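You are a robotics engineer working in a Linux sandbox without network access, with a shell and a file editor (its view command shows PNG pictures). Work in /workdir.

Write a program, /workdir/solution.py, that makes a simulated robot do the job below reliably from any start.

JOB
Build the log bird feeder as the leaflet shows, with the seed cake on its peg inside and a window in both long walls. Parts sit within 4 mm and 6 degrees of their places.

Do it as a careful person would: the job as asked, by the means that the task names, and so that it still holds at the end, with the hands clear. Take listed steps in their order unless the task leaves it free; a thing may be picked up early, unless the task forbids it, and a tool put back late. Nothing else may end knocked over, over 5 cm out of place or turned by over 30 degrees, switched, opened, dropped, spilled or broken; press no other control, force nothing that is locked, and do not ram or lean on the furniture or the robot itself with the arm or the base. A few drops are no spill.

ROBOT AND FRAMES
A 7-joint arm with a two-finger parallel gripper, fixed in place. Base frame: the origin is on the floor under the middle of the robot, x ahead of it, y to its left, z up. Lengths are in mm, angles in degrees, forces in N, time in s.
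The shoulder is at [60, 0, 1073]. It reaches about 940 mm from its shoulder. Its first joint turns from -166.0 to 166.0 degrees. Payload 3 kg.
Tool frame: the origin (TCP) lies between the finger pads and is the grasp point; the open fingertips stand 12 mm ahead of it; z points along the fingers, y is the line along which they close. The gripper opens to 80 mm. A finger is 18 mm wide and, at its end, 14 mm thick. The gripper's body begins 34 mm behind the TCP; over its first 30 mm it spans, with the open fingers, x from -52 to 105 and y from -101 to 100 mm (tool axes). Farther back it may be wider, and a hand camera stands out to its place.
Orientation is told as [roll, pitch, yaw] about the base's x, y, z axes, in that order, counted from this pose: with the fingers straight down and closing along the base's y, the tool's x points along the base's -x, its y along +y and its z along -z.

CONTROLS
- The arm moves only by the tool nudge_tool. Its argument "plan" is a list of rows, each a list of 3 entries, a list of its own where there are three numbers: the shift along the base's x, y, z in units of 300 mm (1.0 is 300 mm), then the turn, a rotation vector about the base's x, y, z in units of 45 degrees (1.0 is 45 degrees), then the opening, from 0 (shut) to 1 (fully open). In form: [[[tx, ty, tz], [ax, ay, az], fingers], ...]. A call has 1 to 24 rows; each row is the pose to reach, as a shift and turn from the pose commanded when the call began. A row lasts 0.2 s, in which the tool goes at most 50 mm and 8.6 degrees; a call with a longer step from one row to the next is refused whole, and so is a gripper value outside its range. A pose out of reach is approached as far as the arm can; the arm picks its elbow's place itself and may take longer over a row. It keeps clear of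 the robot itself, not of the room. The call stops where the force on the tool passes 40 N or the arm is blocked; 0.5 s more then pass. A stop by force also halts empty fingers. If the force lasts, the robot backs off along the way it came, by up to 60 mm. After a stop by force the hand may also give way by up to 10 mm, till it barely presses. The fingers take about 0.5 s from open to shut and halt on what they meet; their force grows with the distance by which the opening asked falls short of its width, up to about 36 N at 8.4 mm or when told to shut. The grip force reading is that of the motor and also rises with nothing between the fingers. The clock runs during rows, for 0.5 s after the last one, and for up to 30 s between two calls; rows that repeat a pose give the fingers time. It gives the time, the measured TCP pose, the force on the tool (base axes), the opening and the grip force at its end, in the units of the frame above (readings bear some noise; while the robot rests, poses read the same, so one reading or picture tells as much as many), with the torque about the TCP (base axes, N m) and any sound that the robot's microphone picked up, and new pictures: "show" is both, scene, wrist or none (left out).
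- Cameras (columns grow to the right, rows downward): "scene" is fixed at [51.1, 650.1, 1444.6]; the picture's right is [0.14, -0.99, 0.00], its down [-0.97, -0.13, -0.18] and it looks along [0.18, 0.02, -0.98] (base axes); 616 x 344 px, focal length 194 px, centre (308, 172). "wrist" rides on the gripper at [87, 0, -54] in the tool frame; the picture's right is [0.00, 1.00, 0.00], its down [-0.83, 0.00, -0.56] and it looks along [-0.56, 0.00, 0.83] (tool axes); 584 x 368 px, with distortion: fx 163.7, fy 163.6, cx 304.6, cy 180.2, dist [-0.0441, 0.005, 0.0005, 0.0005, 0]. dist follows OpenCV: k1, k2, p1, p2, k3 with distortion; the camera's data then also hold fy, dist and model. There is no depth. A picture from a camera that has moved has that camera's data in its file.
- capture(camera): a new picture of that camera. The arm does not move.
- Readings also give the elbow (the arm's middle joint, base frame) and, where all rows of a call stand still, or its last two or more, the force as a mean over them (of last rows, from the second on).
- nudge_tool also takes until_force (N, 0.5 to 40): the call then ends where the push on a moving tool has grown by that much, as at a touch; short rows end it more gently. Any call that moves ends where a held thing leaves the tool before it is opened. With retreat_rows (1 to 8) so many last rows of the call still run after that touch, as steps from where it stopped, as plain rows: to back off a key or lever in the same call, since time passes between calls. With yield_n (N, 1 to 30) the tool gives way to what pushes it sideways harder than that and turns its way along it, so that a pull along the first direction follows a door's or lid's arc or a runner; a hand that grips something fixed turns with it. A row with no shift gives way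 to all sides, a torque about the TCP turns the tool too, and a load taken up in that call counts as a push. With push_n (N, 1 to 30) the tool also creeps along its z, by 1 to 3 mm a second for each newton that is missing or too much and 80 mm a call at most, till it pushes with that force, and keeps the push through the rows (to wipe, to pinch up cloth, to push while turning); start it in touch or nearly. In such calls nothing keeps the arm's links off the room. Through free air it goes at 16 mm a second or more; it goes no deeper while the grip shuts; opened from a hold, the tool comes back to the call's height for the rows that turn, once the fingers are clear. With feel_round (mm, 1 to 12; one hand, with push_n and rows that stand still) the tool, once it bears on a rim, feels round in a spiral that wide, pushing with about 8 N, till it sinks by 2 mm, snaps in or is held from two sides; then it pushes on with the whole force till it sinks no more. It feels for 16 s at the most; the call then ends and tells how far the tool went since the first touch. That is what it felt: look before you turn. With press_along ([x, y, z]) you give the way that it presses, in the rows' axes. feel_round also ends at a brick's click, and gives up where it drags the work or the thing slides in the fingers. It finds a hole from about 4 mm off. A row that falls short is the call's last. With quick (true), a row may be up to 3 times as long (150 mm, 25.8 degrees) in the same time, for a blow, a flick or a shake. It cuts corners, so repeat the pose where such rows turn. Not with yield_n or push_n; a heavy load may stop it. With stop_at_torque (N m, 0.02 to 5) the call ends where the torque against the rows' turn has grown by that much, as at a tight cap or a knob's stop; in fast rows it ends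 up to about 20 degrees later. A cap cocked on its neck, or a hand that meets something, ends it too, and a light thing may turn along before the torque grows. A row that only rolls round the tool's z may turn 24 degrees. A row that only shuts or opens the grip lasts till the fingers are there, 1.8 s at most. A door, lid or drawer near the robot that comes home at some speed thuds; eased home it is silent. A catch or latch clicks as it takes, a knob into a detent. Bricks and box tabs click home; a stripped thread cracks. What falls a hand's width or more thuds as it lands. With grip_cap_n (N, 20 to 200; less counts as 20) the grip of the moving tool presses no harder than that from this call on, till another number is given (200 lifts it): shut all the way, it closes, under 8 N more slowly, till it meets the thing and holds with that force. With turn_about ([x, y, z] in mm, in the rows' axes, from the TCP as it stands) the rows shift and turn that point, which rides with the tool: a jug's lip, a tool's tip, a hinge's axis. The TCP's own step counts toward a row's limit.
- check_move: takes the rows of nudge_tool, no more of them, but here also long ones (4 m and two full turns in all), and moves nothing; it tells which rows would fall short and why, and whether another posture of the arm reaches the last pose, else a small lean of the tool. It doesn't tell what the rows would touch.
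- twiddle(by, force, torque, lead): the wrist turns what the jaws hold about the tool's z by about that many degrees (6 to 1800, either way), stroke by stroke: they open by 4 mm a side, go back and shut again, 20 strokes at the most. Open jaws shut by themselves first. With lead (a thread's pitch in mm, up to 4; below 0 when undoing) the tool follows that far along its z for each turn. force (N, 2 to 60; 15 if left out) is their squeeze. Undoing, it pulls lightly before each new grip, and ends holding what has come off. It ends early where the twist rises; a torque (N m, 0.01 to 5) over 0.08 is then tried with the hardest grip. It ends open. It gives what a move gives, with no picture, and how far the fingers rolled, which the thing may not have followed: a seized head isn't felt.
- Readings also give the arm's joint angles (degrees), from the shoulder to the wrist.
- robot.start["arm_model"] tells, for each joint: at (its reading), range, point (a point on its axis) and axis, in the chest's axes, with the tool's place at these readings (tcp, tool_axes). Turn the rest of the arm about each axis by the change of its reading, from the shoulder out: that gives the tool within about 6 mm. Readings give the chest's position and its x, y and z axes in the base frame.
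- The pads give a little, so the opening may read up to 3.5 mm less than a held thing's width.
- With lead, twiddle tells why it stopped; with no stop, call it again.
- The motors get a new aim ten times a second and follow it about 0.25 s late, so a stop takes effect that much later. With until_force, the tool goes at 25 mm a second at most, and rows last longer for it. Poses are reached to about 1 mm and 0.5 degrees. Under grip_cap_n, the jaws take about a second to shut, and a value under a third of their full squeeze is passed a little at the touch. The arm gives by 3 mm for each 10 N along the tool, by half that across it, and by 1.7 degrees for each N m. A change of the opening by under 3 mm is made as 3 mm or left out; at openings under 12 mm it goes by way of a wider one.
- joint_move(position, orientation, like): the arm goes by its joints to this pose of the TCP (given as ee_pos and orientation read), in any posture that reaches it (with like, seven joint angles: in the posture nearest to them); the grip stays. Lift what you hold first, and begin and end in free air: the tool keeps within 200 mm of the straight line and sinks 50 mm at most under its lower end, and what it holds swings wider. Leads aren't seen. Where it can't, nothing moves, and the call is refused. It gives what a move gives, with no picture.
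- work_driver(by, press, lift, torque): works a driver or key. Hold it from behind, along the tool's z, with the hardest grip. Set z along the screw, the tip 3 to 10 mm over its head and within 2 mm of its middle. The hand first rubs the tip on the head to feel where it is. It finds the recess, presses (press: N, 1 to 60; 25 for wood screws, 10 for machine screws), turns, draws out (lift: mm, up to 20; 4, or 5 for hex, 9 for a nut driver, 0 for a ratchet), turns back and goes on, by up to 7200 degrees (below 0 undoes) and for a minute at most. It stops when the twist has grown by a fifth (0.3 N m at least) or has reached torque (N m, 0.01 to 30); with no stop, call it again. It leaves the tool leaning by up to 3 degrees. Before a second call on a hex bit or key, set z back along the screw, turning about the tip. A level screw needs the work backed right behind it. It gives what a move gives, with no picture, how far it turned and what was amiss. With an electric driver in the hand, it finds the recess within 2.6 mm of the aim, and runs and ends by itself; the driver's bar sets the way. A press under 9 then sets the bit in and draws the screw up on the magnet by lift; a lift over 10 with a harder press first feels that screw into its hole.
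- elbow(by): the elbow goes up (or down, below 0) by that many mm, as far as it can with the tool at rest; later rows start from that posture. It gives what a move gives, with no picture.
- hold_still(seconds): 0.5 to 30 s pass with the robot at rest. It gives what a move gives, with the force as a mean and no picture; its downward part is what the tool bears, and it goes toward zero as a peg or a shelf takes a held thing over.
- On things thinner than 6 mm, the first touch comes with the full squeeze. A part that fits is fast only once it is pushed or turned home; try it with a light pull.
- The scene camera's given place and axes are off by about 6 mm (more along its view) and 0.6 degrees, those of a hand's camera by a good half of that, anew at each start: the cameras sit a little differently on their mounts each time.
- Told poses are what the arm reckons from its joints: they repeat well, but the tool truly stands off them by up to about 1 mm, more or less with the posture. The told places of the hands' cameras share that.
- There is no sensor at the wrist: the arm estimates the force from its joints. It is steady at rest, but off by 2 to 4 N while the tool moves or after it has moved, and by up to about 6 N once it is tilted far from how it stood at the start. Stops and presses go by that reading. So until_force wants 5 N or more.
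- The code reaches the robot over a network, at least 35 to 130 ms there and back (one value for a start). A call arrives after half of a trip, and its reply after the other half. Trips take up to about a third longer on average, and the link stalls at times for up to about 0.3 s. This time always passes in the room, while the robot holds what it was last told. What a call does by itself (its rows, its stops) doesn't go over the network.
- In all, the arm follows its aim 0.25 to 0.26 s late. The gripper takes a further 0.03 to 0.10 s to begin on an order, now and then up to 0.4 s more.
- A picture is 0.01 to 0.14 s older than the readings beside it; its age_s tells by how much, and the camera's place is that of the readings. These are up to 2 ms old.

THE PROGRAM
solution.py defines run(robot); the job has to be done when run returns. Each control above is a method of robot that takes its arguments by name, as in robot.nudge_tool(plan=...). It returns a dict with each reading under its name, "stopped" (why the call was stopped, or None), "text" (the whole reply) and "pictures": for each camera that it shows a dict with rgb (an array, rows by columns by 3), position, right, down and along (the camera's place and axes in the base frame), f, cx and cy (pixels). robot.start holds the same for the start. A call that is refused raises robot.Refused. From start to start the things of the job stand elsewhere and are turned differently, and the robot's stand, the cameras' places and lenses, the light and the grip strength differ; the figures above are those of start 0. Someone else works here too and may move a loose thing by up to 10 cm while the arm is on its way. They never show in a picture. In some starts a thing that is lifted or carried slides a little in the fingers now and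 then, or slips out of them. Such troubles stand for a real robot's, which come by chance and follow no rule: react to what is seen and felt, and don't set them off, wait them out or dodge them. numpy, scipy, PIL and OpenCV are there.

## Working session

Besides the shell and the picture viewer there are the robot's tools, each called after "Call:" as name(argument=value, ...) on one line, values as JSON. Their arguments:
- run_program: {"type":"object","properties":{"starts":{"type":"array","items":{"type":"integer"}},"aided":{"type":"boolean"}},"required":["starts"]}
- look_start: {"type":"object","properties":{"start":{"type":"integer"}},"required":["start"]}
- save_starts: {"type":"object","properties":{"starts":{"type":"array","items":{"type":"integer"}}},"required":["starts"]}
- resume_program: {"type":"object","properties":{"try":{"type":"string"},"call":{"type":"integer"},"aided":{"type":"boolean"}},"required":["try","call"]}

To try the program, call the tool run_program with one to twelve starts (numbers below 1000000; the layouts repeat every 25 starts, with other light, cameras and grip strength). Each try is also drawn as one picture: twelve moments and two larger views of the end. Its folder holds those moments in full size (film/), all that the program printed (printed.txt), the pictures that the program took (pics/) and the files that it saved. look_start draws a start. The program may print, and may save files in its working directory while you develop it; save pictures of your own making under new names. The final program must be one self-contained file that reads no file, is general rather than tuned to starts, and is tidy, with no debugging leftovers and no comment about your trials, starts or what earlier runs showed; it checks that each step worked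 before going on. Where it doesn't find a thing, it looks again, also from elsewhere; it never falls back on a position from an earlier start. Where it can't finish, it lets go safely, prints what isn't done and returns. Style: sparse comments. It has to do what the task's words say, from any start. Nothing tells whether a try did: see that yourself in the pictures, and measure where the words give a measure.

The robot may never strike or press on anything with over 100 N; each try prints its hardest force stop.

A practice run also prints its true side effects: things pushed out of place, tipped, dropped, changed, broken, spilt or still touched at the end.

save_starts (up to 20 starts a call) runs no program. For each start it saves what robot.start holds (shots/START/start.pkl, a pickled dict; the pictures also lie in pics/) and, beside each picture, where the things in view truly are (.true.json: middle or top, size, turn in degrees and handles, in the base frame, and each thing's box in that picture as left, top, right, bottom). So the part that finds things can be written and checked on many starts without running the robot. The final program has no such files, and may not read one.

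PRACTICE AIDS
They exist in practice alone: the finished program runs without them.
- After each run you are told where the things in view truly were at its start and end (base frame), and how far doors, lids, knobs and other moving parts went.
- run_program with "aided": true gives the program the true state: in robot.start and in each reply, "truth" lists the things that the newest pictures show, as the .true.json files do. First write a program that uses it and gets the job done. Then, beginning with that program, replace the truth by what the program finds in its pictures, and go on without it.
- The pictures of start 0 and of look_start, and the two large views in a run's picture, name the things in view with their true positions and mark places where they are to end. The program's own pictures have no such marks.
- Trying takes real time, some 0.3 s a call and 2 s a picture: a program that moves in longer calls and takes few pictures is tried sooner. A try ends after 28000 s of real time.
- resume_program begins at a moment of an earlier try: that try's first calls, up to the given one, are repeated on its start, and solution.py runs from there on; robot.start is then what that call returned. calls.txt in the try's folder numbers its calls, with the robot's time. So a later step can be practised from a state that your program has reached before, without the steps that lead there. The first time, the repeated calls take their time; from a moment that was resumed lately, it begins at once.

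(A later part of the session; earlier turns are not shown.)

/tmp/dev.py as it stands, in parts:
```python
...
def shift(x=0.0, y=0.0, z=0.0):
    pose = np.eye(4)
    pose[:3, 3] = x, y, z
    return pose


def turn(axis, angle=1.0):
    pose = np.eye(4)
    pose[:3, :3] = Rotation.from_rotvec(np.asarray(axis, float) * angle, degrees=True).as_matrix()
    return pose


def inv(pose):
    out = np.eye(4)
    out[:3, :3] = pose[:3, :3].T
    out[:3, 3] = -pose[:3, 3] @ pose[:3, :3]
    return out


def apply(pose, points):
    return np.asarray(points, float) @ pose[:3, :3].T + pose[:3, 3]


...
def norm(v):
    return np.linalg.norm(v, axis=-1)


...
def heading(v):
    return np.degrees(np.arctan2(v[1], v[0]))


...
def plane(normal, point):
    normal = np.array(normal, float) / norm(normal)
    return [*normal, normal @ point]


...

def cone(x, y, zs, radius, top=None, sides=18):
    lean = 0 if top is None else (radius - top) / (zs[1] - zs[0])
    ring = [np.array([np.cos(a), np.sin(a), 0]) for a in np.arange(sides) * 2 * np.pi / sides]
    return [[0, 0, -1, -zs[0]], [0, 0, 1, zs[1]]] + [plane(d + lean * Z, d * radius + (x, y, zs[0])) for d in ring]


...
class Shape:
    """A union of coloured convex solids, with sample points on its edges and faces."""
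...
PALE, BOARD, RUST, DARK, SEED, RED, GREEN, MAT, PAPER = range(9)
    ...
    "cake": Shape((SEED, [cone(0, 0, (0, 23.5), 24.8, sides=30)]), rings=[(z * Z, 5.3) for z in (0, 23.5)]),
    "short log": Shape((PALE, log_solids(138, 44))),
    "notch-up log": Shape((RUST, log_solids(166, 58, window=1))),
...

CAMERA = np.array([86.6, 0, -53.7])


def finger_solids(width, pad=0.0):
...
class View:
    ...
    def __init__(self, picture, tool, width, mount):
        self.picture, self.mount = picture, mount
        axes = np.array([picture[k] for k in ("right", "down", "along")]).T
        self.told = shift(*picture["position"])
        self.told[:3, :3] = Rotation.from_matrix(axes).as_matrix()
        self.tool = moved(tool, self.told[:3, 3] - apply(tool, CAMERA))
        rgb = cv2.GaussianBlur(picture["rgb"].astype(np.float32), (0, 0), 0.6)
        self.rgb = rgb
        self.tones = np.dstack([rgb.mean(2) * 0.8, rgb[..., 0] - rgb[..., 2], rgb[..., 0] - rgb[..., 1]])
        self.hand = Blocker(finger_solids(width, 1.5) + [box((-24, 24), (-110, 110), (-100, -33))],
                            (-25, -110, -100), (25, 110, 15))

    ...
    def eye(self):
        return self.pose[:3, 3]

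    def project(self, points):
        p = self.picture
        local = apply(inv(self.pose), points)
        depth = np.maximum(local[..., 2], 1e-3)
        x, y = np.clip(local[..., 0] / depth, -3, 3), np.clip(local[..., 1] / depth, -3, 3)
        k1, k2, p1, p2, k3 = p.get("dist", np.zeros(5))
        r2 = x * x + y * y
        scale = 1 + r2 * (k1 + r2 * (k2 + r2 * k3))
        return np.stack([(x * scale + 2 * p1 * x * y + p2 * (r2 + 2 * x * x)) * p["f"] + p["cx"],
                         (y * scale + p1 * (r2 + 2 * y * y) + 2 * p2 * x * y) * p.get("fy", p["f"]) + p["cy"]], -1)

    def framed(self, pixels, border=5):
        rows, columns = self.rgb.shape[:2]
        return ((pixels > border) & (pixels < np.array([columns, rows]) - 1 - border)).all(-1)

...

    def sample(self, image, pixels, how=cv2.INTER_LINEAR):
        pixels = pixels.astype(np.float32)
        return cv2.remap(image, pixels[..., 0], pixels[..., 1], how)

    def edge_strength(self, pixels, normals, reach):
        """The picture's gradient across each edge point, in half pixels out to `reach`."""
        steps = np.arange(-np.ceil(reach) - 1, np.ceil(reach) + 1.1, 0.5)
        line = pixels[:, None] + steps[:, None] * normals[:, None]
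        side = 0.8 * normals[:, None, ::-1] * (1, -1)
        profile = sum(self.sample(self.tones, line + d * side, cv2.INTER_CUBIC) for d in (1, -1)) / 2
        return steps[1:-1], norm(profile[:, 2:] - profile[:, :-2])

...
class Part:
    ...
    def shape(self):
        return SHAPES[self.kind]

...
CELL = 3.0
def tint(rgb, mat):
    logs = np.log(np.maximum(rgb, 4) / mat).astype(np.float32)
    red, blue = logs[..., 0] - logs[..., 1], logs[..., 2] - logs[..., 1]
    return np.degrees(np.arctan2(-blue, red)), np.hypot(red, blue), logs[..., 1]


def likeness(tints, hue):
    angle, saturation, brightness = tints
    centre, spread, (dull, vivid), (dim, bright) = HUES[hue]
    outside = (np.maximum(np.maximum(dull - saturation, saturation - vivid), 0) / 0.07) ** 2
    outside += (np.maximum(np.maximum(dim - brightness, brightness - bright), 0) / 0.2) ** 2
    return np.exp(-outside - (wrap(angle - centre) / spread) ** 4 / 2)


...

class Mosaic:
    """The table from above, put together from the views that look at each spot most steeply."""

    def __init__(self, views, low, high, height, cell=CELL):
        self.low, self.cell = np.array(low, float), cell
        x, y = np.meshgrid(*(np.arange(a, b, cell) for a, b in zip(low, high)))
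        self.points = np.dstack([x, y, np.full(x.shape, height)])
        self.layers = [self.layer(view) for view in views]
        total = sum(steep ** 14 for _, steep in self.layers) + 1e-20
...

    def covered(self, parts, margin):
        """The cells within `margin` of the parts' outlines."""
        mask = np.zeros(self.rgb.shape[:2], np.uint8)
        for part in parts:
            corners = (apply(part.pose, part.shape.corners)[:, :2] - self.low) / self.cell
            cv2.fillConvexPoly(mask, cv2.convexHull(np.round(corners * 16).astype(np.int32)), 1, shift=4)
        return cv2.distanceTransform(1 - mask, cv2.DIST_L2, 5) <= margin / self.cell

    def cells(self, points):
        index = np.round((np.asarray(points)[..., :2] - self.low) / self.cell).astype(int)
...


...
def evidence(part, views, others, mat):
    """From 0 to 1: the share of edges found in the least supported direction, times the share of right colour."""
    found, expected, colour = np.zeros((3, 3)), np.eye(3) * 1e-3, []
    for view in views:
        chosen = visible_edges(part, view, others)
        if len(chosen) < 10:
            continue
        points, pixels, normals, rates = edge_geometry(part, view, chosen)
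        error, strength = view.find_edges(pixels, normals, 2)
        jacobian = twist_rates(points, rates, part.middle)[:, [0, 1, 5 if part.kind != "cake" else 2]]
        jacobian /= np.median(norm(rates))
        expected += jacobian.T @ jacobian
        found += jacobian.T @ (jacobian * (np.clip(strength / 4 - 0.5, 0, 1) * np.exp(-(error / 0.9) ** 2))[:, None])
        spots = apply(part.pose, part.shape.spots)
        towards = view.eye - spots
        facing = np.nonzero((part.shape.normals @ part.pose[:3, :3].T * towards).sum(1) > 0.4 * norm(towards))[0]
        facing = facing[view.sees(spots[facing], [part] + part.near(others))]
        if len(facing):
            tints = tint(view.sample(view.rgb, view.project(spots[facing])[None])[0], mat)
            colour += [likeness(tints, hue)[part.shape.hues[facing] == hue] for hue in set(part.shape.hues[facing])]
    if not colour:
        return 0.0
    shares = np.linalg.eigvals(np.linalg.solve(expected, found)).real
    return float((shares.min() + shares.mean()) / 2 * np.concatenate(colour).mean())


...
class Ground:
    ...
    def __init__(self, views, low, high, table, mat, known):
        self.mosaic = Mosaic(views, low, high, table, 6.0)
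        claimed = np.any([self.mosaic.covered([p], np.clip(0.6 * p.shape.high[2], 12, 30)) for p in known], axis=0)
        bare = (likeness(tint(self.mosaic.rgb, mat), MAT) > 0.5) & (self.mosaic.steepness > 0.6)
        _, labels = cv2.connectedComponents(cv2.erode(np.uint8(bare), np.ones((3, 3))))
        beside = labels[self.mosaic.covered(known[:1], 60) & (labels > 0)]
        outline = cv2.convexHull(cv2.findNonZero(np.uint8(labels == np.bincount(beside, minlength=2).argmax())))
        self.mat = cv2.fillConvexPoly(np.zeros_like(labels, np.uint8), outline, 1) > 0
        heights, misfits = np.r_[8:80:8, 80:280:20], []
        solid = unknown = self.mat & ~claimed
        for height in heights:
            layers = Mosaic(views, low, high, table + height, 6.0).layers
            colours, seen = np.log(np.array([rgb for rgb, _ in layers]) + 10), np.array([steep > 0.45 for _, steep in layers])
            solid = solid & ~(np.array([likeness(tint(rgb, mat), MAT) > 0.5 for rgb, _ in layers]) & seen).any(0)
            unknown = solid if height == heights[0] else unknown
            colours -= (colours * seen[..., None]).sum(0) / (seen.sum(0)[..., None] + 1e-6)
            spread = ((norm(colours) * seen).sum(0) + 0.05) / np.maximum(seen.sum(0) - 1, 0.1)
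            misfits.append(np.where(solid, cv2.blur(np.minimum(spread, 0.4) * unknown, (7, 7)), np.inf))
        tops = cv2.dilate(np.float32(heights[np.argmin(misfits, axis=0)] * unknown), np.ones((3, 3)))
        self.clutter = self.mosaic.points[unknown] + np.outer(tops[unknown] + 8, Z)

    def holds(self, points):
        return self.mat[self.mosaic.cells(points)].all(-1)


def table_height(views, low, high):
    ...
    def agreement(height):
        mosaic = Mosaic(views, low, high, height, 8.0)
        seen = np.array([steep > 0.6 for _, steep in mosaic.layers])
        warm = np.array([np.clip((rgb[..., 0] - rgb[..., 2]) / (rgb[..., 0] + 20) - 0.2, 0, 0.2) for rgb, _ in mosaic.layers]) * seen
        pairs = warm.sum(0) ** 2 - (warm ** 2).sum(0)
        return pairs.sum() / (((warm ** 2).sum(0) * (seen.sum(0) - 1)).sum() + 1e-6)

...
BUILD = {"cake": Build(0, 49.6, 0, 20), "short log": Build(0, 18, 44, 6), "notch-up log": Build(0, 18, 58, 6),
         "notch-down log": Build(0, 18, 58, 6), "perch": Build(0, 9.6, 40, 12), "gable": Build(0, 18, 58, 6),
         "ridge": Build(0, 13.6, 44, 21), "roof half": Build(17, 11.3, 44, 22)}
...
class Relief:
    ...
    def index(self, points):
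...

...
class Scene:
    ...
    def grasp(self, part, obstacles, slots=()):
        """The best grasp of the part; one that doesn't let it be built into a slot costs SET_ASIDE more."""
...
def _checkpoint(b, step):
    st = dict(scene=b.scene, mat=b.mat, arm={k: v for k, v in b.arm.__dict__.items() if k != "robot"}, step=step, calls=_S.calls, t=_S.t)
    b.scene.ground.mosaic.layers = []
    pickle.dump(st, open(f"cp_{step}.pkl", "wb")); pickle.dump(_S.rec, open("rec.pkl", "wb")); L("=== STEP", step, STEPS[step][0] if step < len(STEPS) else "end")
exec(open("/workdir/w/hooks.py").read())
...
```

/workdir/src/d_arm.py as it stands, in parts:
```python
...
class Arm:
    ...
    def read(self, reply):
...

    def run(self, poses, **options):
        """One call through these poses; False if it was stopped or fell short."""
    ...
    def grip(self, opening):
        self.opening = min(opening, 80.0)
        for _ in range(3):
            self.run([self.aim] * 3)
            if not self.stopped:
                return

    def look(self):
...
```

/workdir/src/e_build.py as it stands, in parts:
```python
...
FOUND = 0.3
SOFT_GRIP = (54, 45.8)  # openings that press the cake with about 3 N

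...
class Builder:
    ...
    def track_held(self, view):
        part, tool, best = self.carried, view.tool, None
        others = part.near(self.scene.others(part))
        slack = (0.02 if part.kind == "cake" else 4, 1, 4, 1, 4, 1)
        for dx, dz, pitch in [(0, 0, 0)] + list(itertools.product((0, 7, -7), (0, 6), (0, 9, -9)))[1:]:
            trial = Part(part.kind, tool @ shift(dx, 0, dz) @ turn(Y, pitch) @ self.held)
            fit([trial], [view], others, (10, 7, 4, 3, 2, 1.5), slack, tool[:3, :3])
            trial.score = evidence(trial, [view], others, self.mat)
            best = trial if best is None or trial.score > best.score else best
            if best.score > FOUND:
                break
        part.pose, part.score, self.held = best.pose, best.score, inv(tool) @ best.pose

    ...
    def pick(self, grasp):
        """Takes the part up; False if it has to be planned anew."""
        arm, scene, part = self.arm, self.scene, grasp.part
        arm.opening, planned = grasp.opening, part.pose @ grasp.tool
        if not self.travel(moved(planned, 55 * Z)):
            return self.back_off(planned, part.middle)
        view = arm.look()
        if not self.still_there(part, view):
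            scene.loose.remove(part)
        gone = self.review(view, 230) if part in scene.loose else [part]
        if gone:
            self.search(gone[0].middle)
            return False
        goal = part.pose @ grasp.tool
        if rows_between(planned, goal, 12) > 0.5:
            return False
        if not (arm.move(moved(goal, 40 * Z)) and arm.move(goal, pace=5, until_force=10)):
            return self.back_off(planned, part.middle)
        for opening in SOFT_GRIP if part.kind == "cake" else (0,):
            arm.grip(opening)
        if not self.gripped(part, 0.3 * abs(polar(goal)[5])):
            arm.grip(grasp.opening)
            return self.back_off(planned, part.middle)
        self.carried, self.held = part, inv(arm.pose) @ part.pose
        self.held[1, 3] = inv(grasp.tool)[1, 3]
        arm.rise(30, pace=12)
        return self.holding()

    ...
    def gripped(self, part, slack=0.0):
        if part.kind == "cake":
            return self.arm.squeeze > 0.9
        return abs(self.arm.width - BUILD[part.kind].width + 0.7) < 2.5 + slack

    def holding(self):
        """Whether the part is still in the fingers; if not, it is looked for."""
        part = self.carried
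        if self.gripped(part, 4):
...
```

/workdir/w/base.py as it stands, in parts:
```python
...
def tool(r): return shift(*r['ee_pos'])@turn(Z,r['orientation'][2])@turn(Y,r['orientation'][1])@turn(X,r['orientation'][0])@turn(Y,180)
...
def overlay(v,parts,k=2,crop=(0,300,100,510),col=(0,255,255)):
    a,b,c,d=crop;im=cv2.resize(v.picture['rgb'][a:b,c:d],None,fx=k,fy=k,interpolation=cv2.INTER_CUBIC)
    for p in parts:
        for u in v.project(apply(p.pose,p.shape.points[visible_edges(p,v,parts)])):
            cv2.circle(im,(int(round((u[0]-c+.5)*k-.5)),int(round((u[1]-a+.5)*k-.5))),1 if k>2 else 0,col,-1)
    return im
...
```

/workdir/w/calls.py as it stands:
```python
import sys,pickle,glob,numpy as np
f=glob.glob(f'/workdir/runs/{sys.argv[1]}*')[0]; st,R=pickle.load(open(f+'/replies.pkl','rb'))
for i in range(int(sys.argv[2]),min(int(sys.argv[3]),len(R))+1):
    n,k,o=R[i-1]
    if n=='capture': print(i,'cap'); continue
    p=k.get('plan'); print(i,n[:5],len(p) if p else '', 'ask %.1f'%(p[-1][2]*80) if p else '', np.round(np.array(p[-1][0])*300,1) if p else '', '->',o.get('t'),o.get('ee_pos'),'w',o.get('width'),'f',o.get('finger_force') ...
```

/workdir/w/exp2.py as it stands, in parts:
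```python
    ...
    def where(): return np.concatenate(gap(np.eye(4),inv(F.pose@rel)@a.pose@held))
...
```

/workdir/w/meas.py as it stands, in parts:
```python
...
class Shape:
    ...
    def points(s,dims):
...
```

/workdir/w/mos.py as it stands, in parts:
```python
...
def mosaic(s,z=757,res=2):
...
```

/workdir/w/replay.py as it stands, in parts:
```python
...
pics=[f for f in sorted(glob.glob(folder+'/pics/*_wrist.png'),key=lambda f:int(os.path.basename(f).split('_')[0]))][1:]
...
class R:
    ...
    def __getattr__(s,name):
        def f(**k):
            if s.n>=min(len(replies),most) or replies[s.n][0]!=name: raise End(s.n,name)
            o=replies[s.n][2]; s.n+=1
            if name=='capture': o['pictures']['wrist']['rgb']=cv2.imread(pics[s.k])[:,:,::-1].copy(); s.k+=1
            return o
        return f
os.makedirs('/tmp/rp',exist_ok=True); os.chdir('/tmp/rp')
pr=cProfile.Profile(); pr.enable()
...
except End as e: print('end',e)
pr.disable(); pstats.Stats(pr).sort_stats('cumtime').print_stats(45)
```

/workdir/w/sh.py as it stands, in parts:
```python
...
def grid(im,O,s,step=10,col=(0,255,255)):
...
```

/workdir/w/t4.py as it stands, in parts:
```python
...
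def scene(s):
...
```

View /workdir/w/a.png

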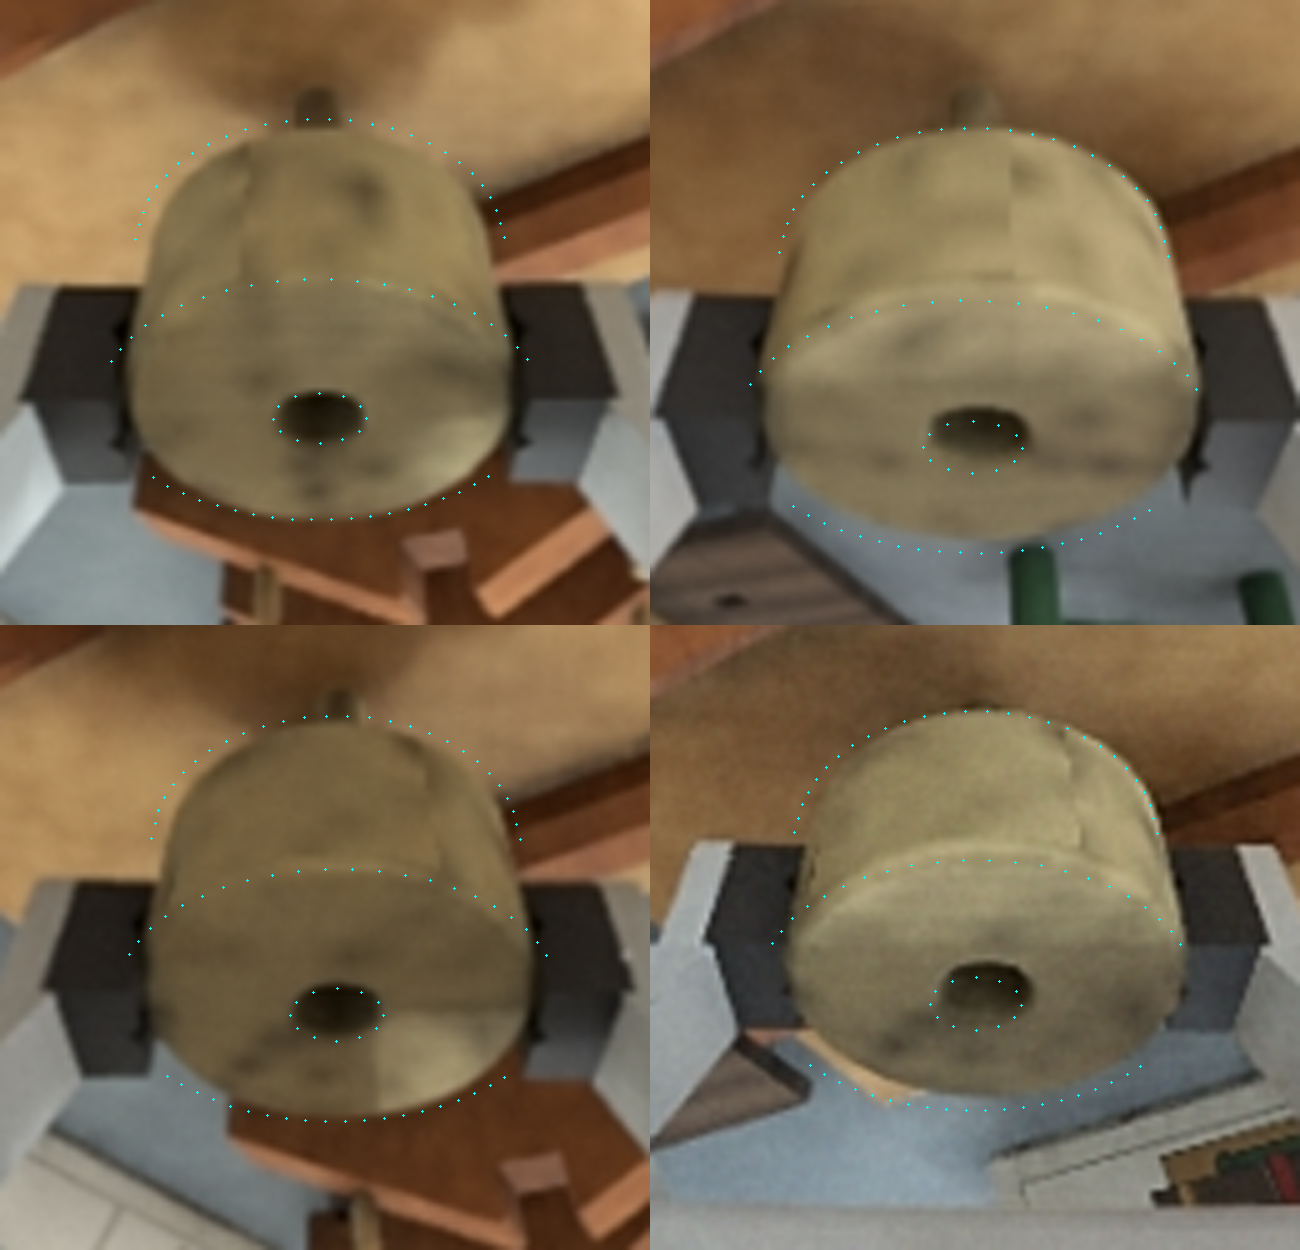

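```bash
cd /workdir
python3 - <<'EOF'
p='/workdir/src/a_shapes.py'; s=open(p).read()
s=s.replace('''def cone(x, y, zs, radius, top=None, sides=18):
    lean = 0 if top is None else (radius - top) / (zs[1] - zs[0])
    ring = [np.array([np.cos(a), np.sin(a), 0]) for a in np.arange(sides) * 2 * np.pi / sides]
    return [[0, 0, -1, -zs[0]], [0, 0, 1, zs[1]]] + [plane(d + lean * Z, d * radius + (x, y, zs[0])) for d in ring]
''','''def cone(x, y, zs, radius, top=None, sides=18, squash=1.0):
    lean, scale = 0 if top is None else (radius - top) / (zs[1] - zs[0]), np.array([1, squash, 1])
    ring = [np.array([np.cos(a), np.sin(a), 0]) for a in np.arange(sides) * 2 * np.pi / sides]
    return [[0, 0, -1, -zs[0]], [0, 0, 1, zs[1]]] + [plane(d / scale + lean * Z, d * scale * radius + (x, y, zs[0])) for d in ring]
''')
s=s.replace('''    "short log": Shape''','''    "pinched cake": Shape((SEED, [cone(0, 0, (0.3, 23.5), 24.8, sides=30, squash=0.88)]), rings=[(z * Z, 5.1) for z in (0, 23.5)]),
    "short log": Shape''')
open(p,'w').write(s)

p='/workdir/src/b_vision.py'; s=open(p).read()
s=s.replace('''        self.picture, self.mount = picture, mount
''','''        self.lens, self.mount = {k: v for k, v in picture.items() if k != "rgb"}, mount
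''')
s=s.replace('''        rgb = cv2.GaussianBlur(picture["rgb"].astype(np.float32), (0, 0), 0.6)
        self.rgb = rgb
        self.tones = np.dstack([rgb.mean(2) * 0.8, rgb[..., 0] - rgb[..., 2], rgb[..., 0] - rgb[..., 1]])
''','''        self.image = cv2.GaussianBlur(picture["rgb"].astype(np.int16) * 64, (0, 0), 0.6)
''')
s=s.replace("        p = self.picture\n","        p = self.lens\n").replace("rows, columns = self.rgb.shape[:2]\n        return ((pixels > border) & (pixels < np.array([columns, rows]) - 1 - border)).all(-1)",
"rows, columns = self.image.shape[:2]\n        x, y = pixels[..., 0], pixels[..., 1]\n        return (x > border) & (y > border) & (x < columns - 1 - border) & (y < rows - 1 - border)")
s=s.replace('''    def sample(self, image, pixels, how=cv2.INTER_LINEAR):
        pixels = pixels.astype(np.float32)
        return cv2.remap(image, pixels[..., 0], pixels[..., 1], how)
''','''    def colours(self, pixels, how=cv2.INTER_LINEAR):
        return cv2.remap(self.image, pixels.astype(np.float32), None, how) / np.float32(64)

    def overlook(self, points):
        """The colours at a grid of points, and how steeply they are seen; 0 where they aren't."""
        pixels, rays = self.project(points), self.eye - points
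        fingertips = self.project(apply(self.tool, (11, 0, 14)))[1] - 4
        steepness = rays[..., 2] / np.sqrt(np.einsum("...a,...a", rays, rays))
        return self.colours(pixels), np.float32(steepness * (self.framed(pixels, 2) & (pixels[..., 1] < fingertips)))
''')
s=s.replace("sum(self.sample(self.tones, line + d * side, cv2.INTER_CUBIC) for d in (1, -1)) / 2","sum(self.colours(line + d * side, cv2.INTER_CUBIC) for d in (1, -1)) @ TONES.T / 2")
s=s.replace("CAMERA = np.array([86.6, 0, -53.7])\n","CAMERA = np.array([86.6, 0, -53.7])\nTONES = np.array([[0.267, 0.267, 0.267], [1, 0, -1], [1, -1, 0]], np.float32)\n")
s=s.replace("view.sample(view.rgb, view.project(spots[facing])[None])[0]","view.colours(view.project(spots[facing])[None])[0]")
a=s.index("class Mosaic:"); b=s.index("    def covered(")
s=s[:a]+'''def grid(low, high, height, cell):
    x, y = np.meshgrid(*(np.arange(a, b, cell) for a, b in zip(low, high)))
    return np.dstack([x, y, np.full(x.shape, height)])


class Mosaic:
    """The table from above, put together from the views that look at each spot most steeply."""

    def __init__(self, views, low, high, height, cell=CELL):
        self.low, self.cell, self.points = np.array(low, float), cell, grid(low, high, height, cell)
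        self.rgb, self.steepness = np.zeros(self.points.shape, np.float32), np.zeros(self.points.shape[:2], np.float32)
        total = self.steepness + np.float32(1e-20)
        for view in views:
            rows, columns = self.cells(view.eye + np.outer((-1.7, 1.7), X + Y) * (view.eye[2] - height))
            window = np.s_[rows[0]:rows[1] + 1, columns[0]:columns[1] + 1]
            rgb, steepness = view.overlook(self.points[window])
            weight = steepness ** 14
            self.rgb[window] += rgb * weight[..., None]
            total[window] += weight
            self.steepness[window] = np.maximum(self.steepness[window], steepness)
        self.rgb /= total[..., None]

'''+s[b:]
a=s.index("        heights, misfits = np.r_"); b=s.index("    def holds(")
s=s[:a]+'''        heights, misfits = np.r_[8:80:8, 80:280:20], []
        solid = unknown = self.mat & ~claimed
        for height in heights:
            rgb, steepness = map(np.array, zip(*(view.overlook(np.resize(self.mosaic.points[solid] + height * Z, (solid.sum() // 500 + 1, 500, 3)))
                                                 for view in views)))
            rgb, seen = rgb.reshape(len(views), -1, 3)[:, :solid.sum()], steepness.reshape(len(views), -1)[:, :solid.sum()] > 0.45
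            colours, spread, filled = np.log(rgb + 10), np.full(solid.shape, 0.4), solid.copy()
            colours -= (colours * seen[..., None]).sum(0) / (seen.sum(0)[..., None] + 1e-6)
            spread[solid] = np.minimum(((norm(colours) * seen).sum(0) + 0.05) / np.maximum(seen.sum(0) - 1, 0.1), 0.4)
            filled[solid] = ~((likeness(tint(rgb, mat), MAT) > 0.5) & seen).any(0)
            solid, unknown = filled, filled if height == heights[0] else unknown
            misfits.append(np.where(solid, cv2.blur(spread * unknown, (7, 7)), np.inf))
        tops = cv2.dilate(np.float32(heights[np.argmin(misfits, axis=0)] * unknown), np.ones((3, 3)))
        self.clutter = self.mosaic.points[unknown] + np.outer(tops[unknown] + 8, Z)

'''+s[b:]
s=s.replace('''        mosaic = Mosaic(views, low, high, height, 8.0)
        seen = np.array([steep > 0.6 for _, steep in mosaic.layers])
        warm = np.array([np.clip((rgb[..., 0] - rgb[..., 2]) / (rgb[..., 0] + 20) - 0.2, 0, 0.2) for rgb, _ in mosaic.layers]) * seen
''','''        rgb, steepness = map(np.array, zip(*(view.overlook(grid(low, high, height, 8.0)) for view in views)))
        seen = steepness > 0.6
        warm = np.clip((rgb[..., 0] - rgb[..., 2]) / (rgb[..., 0] + 20) - 0.2, 0, 0.2) * seen
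''')
open(p,'w').write(s)

p='/workdir/src/e_build.py'; s=open(p).read()
s=s.replace("SOFT_GRIP = (54, 45.8)  # openings that press the cake with about 3 N","SOFT_GRIP = 42.7  # the opening that presses the cake with about 4 N")
s=s.replace('''        for opening in SOFT_GRIP if part.kind == "cake" else (0,):
            arm.grip(opening)
''','''        if part.kind == "cake":
            arm.grip(54)
            arm.grip(SOFT_GRIP)
            part.pose = part.pose @ turn(Z, heading(-grasp.tool[:, 0]))
        else:
            arm.grip(0)
''')
s=s.replace("        self.held[1, 3] = inv(grasp.tool)[1, 3]\n","        self.held[1, 3] -= apply(self.held, (0, BUILD[part.kind].y, 14))[1] if abs(grasp.tool[2, 1]) < 0.05 else 0\n")
s=s.replace('''        slack = (0.02 if part.kind == "cake" else 4, 1, 4, 1, 4, 1)
''','''        kind, slack = ("pinched cake", (0.3, 1, 1, 1, 1, 0.01)) if part.kind == "cake" else (part.kind, (4, 1, 4, 1, 4, 1))
''').replace("trial = Part(part.kind, tool @ shift(dx","trial = Part(kind, tool @ shift(dx")
s=s.replace("            return self.arm.squeeze > 0.9","            return self.arm.squeeze > 0.8")
open(p,'w').write(s)
p='/workdir/src/d_arm.py'; s=open(p).read()
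s=s.replace('''        for _ in range(3):
            self.run([self.aim] * 3)
            if not self.stopped:
                return
''','''        if not self.run([self.aim] * 3):
            self.run([self.aim] * 2)
''')
open(p,'w').write(s)
p='/workdir/w/dev.py'; s=open(p).read()
s=s.replace("    b.scene.ground.mosaic.layers = []\n","")
open(p,'w').write(s)
p='/workdir/w/base.py'; s=open(p).read()
s=s.replace("v.picture['rgb'][a:b,c:d]","(v.image[a:b,c:d]//64).astype(np.uint8)")
open(p,'w').write(s)
p='/workdir/w/replay.py'; s=open(p).read()
s=s.replace("pr.disable(); pstats.Stats(pr).sort_stats('cumtime').print_stats(45)","pr.disable()\nif os.environ.get('P'): pstats.Stats(pr).sort_stats('cumtime').print_stats('solution',25)\nimport resource; print('MB',resource.getrusage(0).ru_maxrss/1024); print(open('log.txt').read()[:int(os.environ.get('L',1500))])")
s=s.replace("os.makedirs('/tmp/rp',exist_ok=True); os.chdir('/tmp/rp')","d='/tmp/rp'+sys.argv[1]; os.makedirs(d,exist_ok=True); os.chdir(d)")
s=s.replace("if name=='capture': o['pictures']['wrist']['rgb']=cv2.imread(pics[s.k])[:,:,::-1].copy(); s.k+=1","if name=='capture': o={**o,'pictures':{'wrist':{**o['pictures']['wrist'],'rgb':cv2.imread(pics[s.k])[:,:,::-1].copy()}}}; s.k+=1")
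open(p,'w').write(s)
EOF
./mk.sh; P=1 OMP_NUM_THREADS=1 python3 w/replay.py 024_start113 58 | cut -c1-330
```

```text
1487 solution.py
real 30 s, 27 pictures
end (58, 'nudge_tool')
         6157310 function calls (6144075 primitive calls) in 31.832 seconds

   Ordered by: cumulative time
   List reduced from 2034 to 173 due to restriction <'solution'>
   List reduced from 173 to 25 due to restriction <25>

   ncalls  tottime  percall  cumtime  percall filename:lineno(function)
        1    0.000    0.000   30.011   30.011 /workdir/solution.py:1471(run)
        1    0.000    0.000   30.009   30.009 /workdir/solution.py:1417(run)
     91/2    0.001    0.000   30.009   15.005 /workdir/solution.py:1455(g)
        1    0.011    0.011   28.531   28.531 /workdir/solution.py:1106(survey)
        7    0.011    0.002   20.088    2.870 /workdir/solution.py:590(detect)
      184    0.005    0.000   10.297    0.056 /workdir/solution.py:569(settle)
      102    0.876    0.009   10.294    0.101 /workdir/solution.py:516(best_matches)
      186    0.091    0.000    7.373    0.040 /workdir/solution.py:379(fit)
     7681    0.198    0.000    6.021    0.001 /workdir/solution.py:290(sees)
     3233    0.116    0.000    5.860    0.002 /workdir/solution.py:347(visible_edges)
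    18886    2.178    0.000    4.799    0.000 /workdir/solution.py:174(hides)
       47    0.001    0.000    4.458    0.095 /workdir/solution.py:584(identify)
     3679    0.073    0.000    4.252    0.001 /workdir/solution.py:365(edge_terms)
     4223    0.305    0.000    3.359    0.001 /workdir/solution.py:316(find_edges)
     4223    0.735    0.000    2.906    0.001 /workdir/solution.py:308(edge_strength)
     1149    0.556    0.000    2.842    0.002 /workdir/solution.py:301(overlook)
    18969    1.359    0.000    2.791    0.000 /workdir/solution.py:274(project)
        2    0.053    0.027    2.584    1.292 /workdir/solution.py:400(calibrate)
       13    0.429    0.033    2.579    0.198 /workdir/solution.py:468(__init__)
      184    0.066    0.000    2.428    0.013 /workdir/solution.py:534(evidence)
    10139    0.148    0.000    2.046    0.000 /workdir/solution.py:298(colours)
        1    0.006    0.006    1.787    1.787 /workdir/solution.py:1(<module>)
    12669    0.297    0.000    1.736    0.000 /workdir/solution.py:313(<genexpr>)
        1    0.001    0.001    1.493    1.493 /workdir/solution.py:611(find_leaflet)
        1    0.000    0.000    1.477    1.477 /workdir/solution.py:1411(build)


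MB 179.078125
  15   24    6   straighten [65.9, -26.6, -17.0, 145.5, -8.8, 60.4, 7.3] [46.7, -25.4, 1.1, 145.6, 0.4, 59.9, -0.2]
  57   88   29 survey z 734.60 [-0.15  2.34 -4.03  0.03 -0.07 -0.28] floor [544.52 389.4  751.85] 135.5 roof ha:59 roof ha:43 cake:35 ridge:37 perch:40 notch-d:59 notch-d:55 notch-u:53 gable:42 notch-d:33 short l:63 short l:54 short l:48 short l:39
  57   88   29 === STEP 0 cake
  57   88   30 pick cake [480. 245. 746.] c1.8 x0 z20 p-0 r0 open 72
  58  106   30 END pics 27
```

```bash
cd /workdir; ls; wc -l src/*.py; cat mk.sh
```

```text
__pycache__
mk.sh
pics
resume.txt
runs
shots
solution.py
src
start0
w
  226 src/a_shapes.py
  450 src/b_vision.py
  240 src/c_plan.py
  102 src/d_arm.py
  405 src/e_build.py
 1423 total
#!/bin/bash
cd /workdir; if [ "$1" = final ]; then cat src/[a-y]_*.py > solution.py; else cat src/[a-y]_*.py w/dev.py > solution.py; fi; python3 -m py_compile solution.py && wc -l solution.py
```

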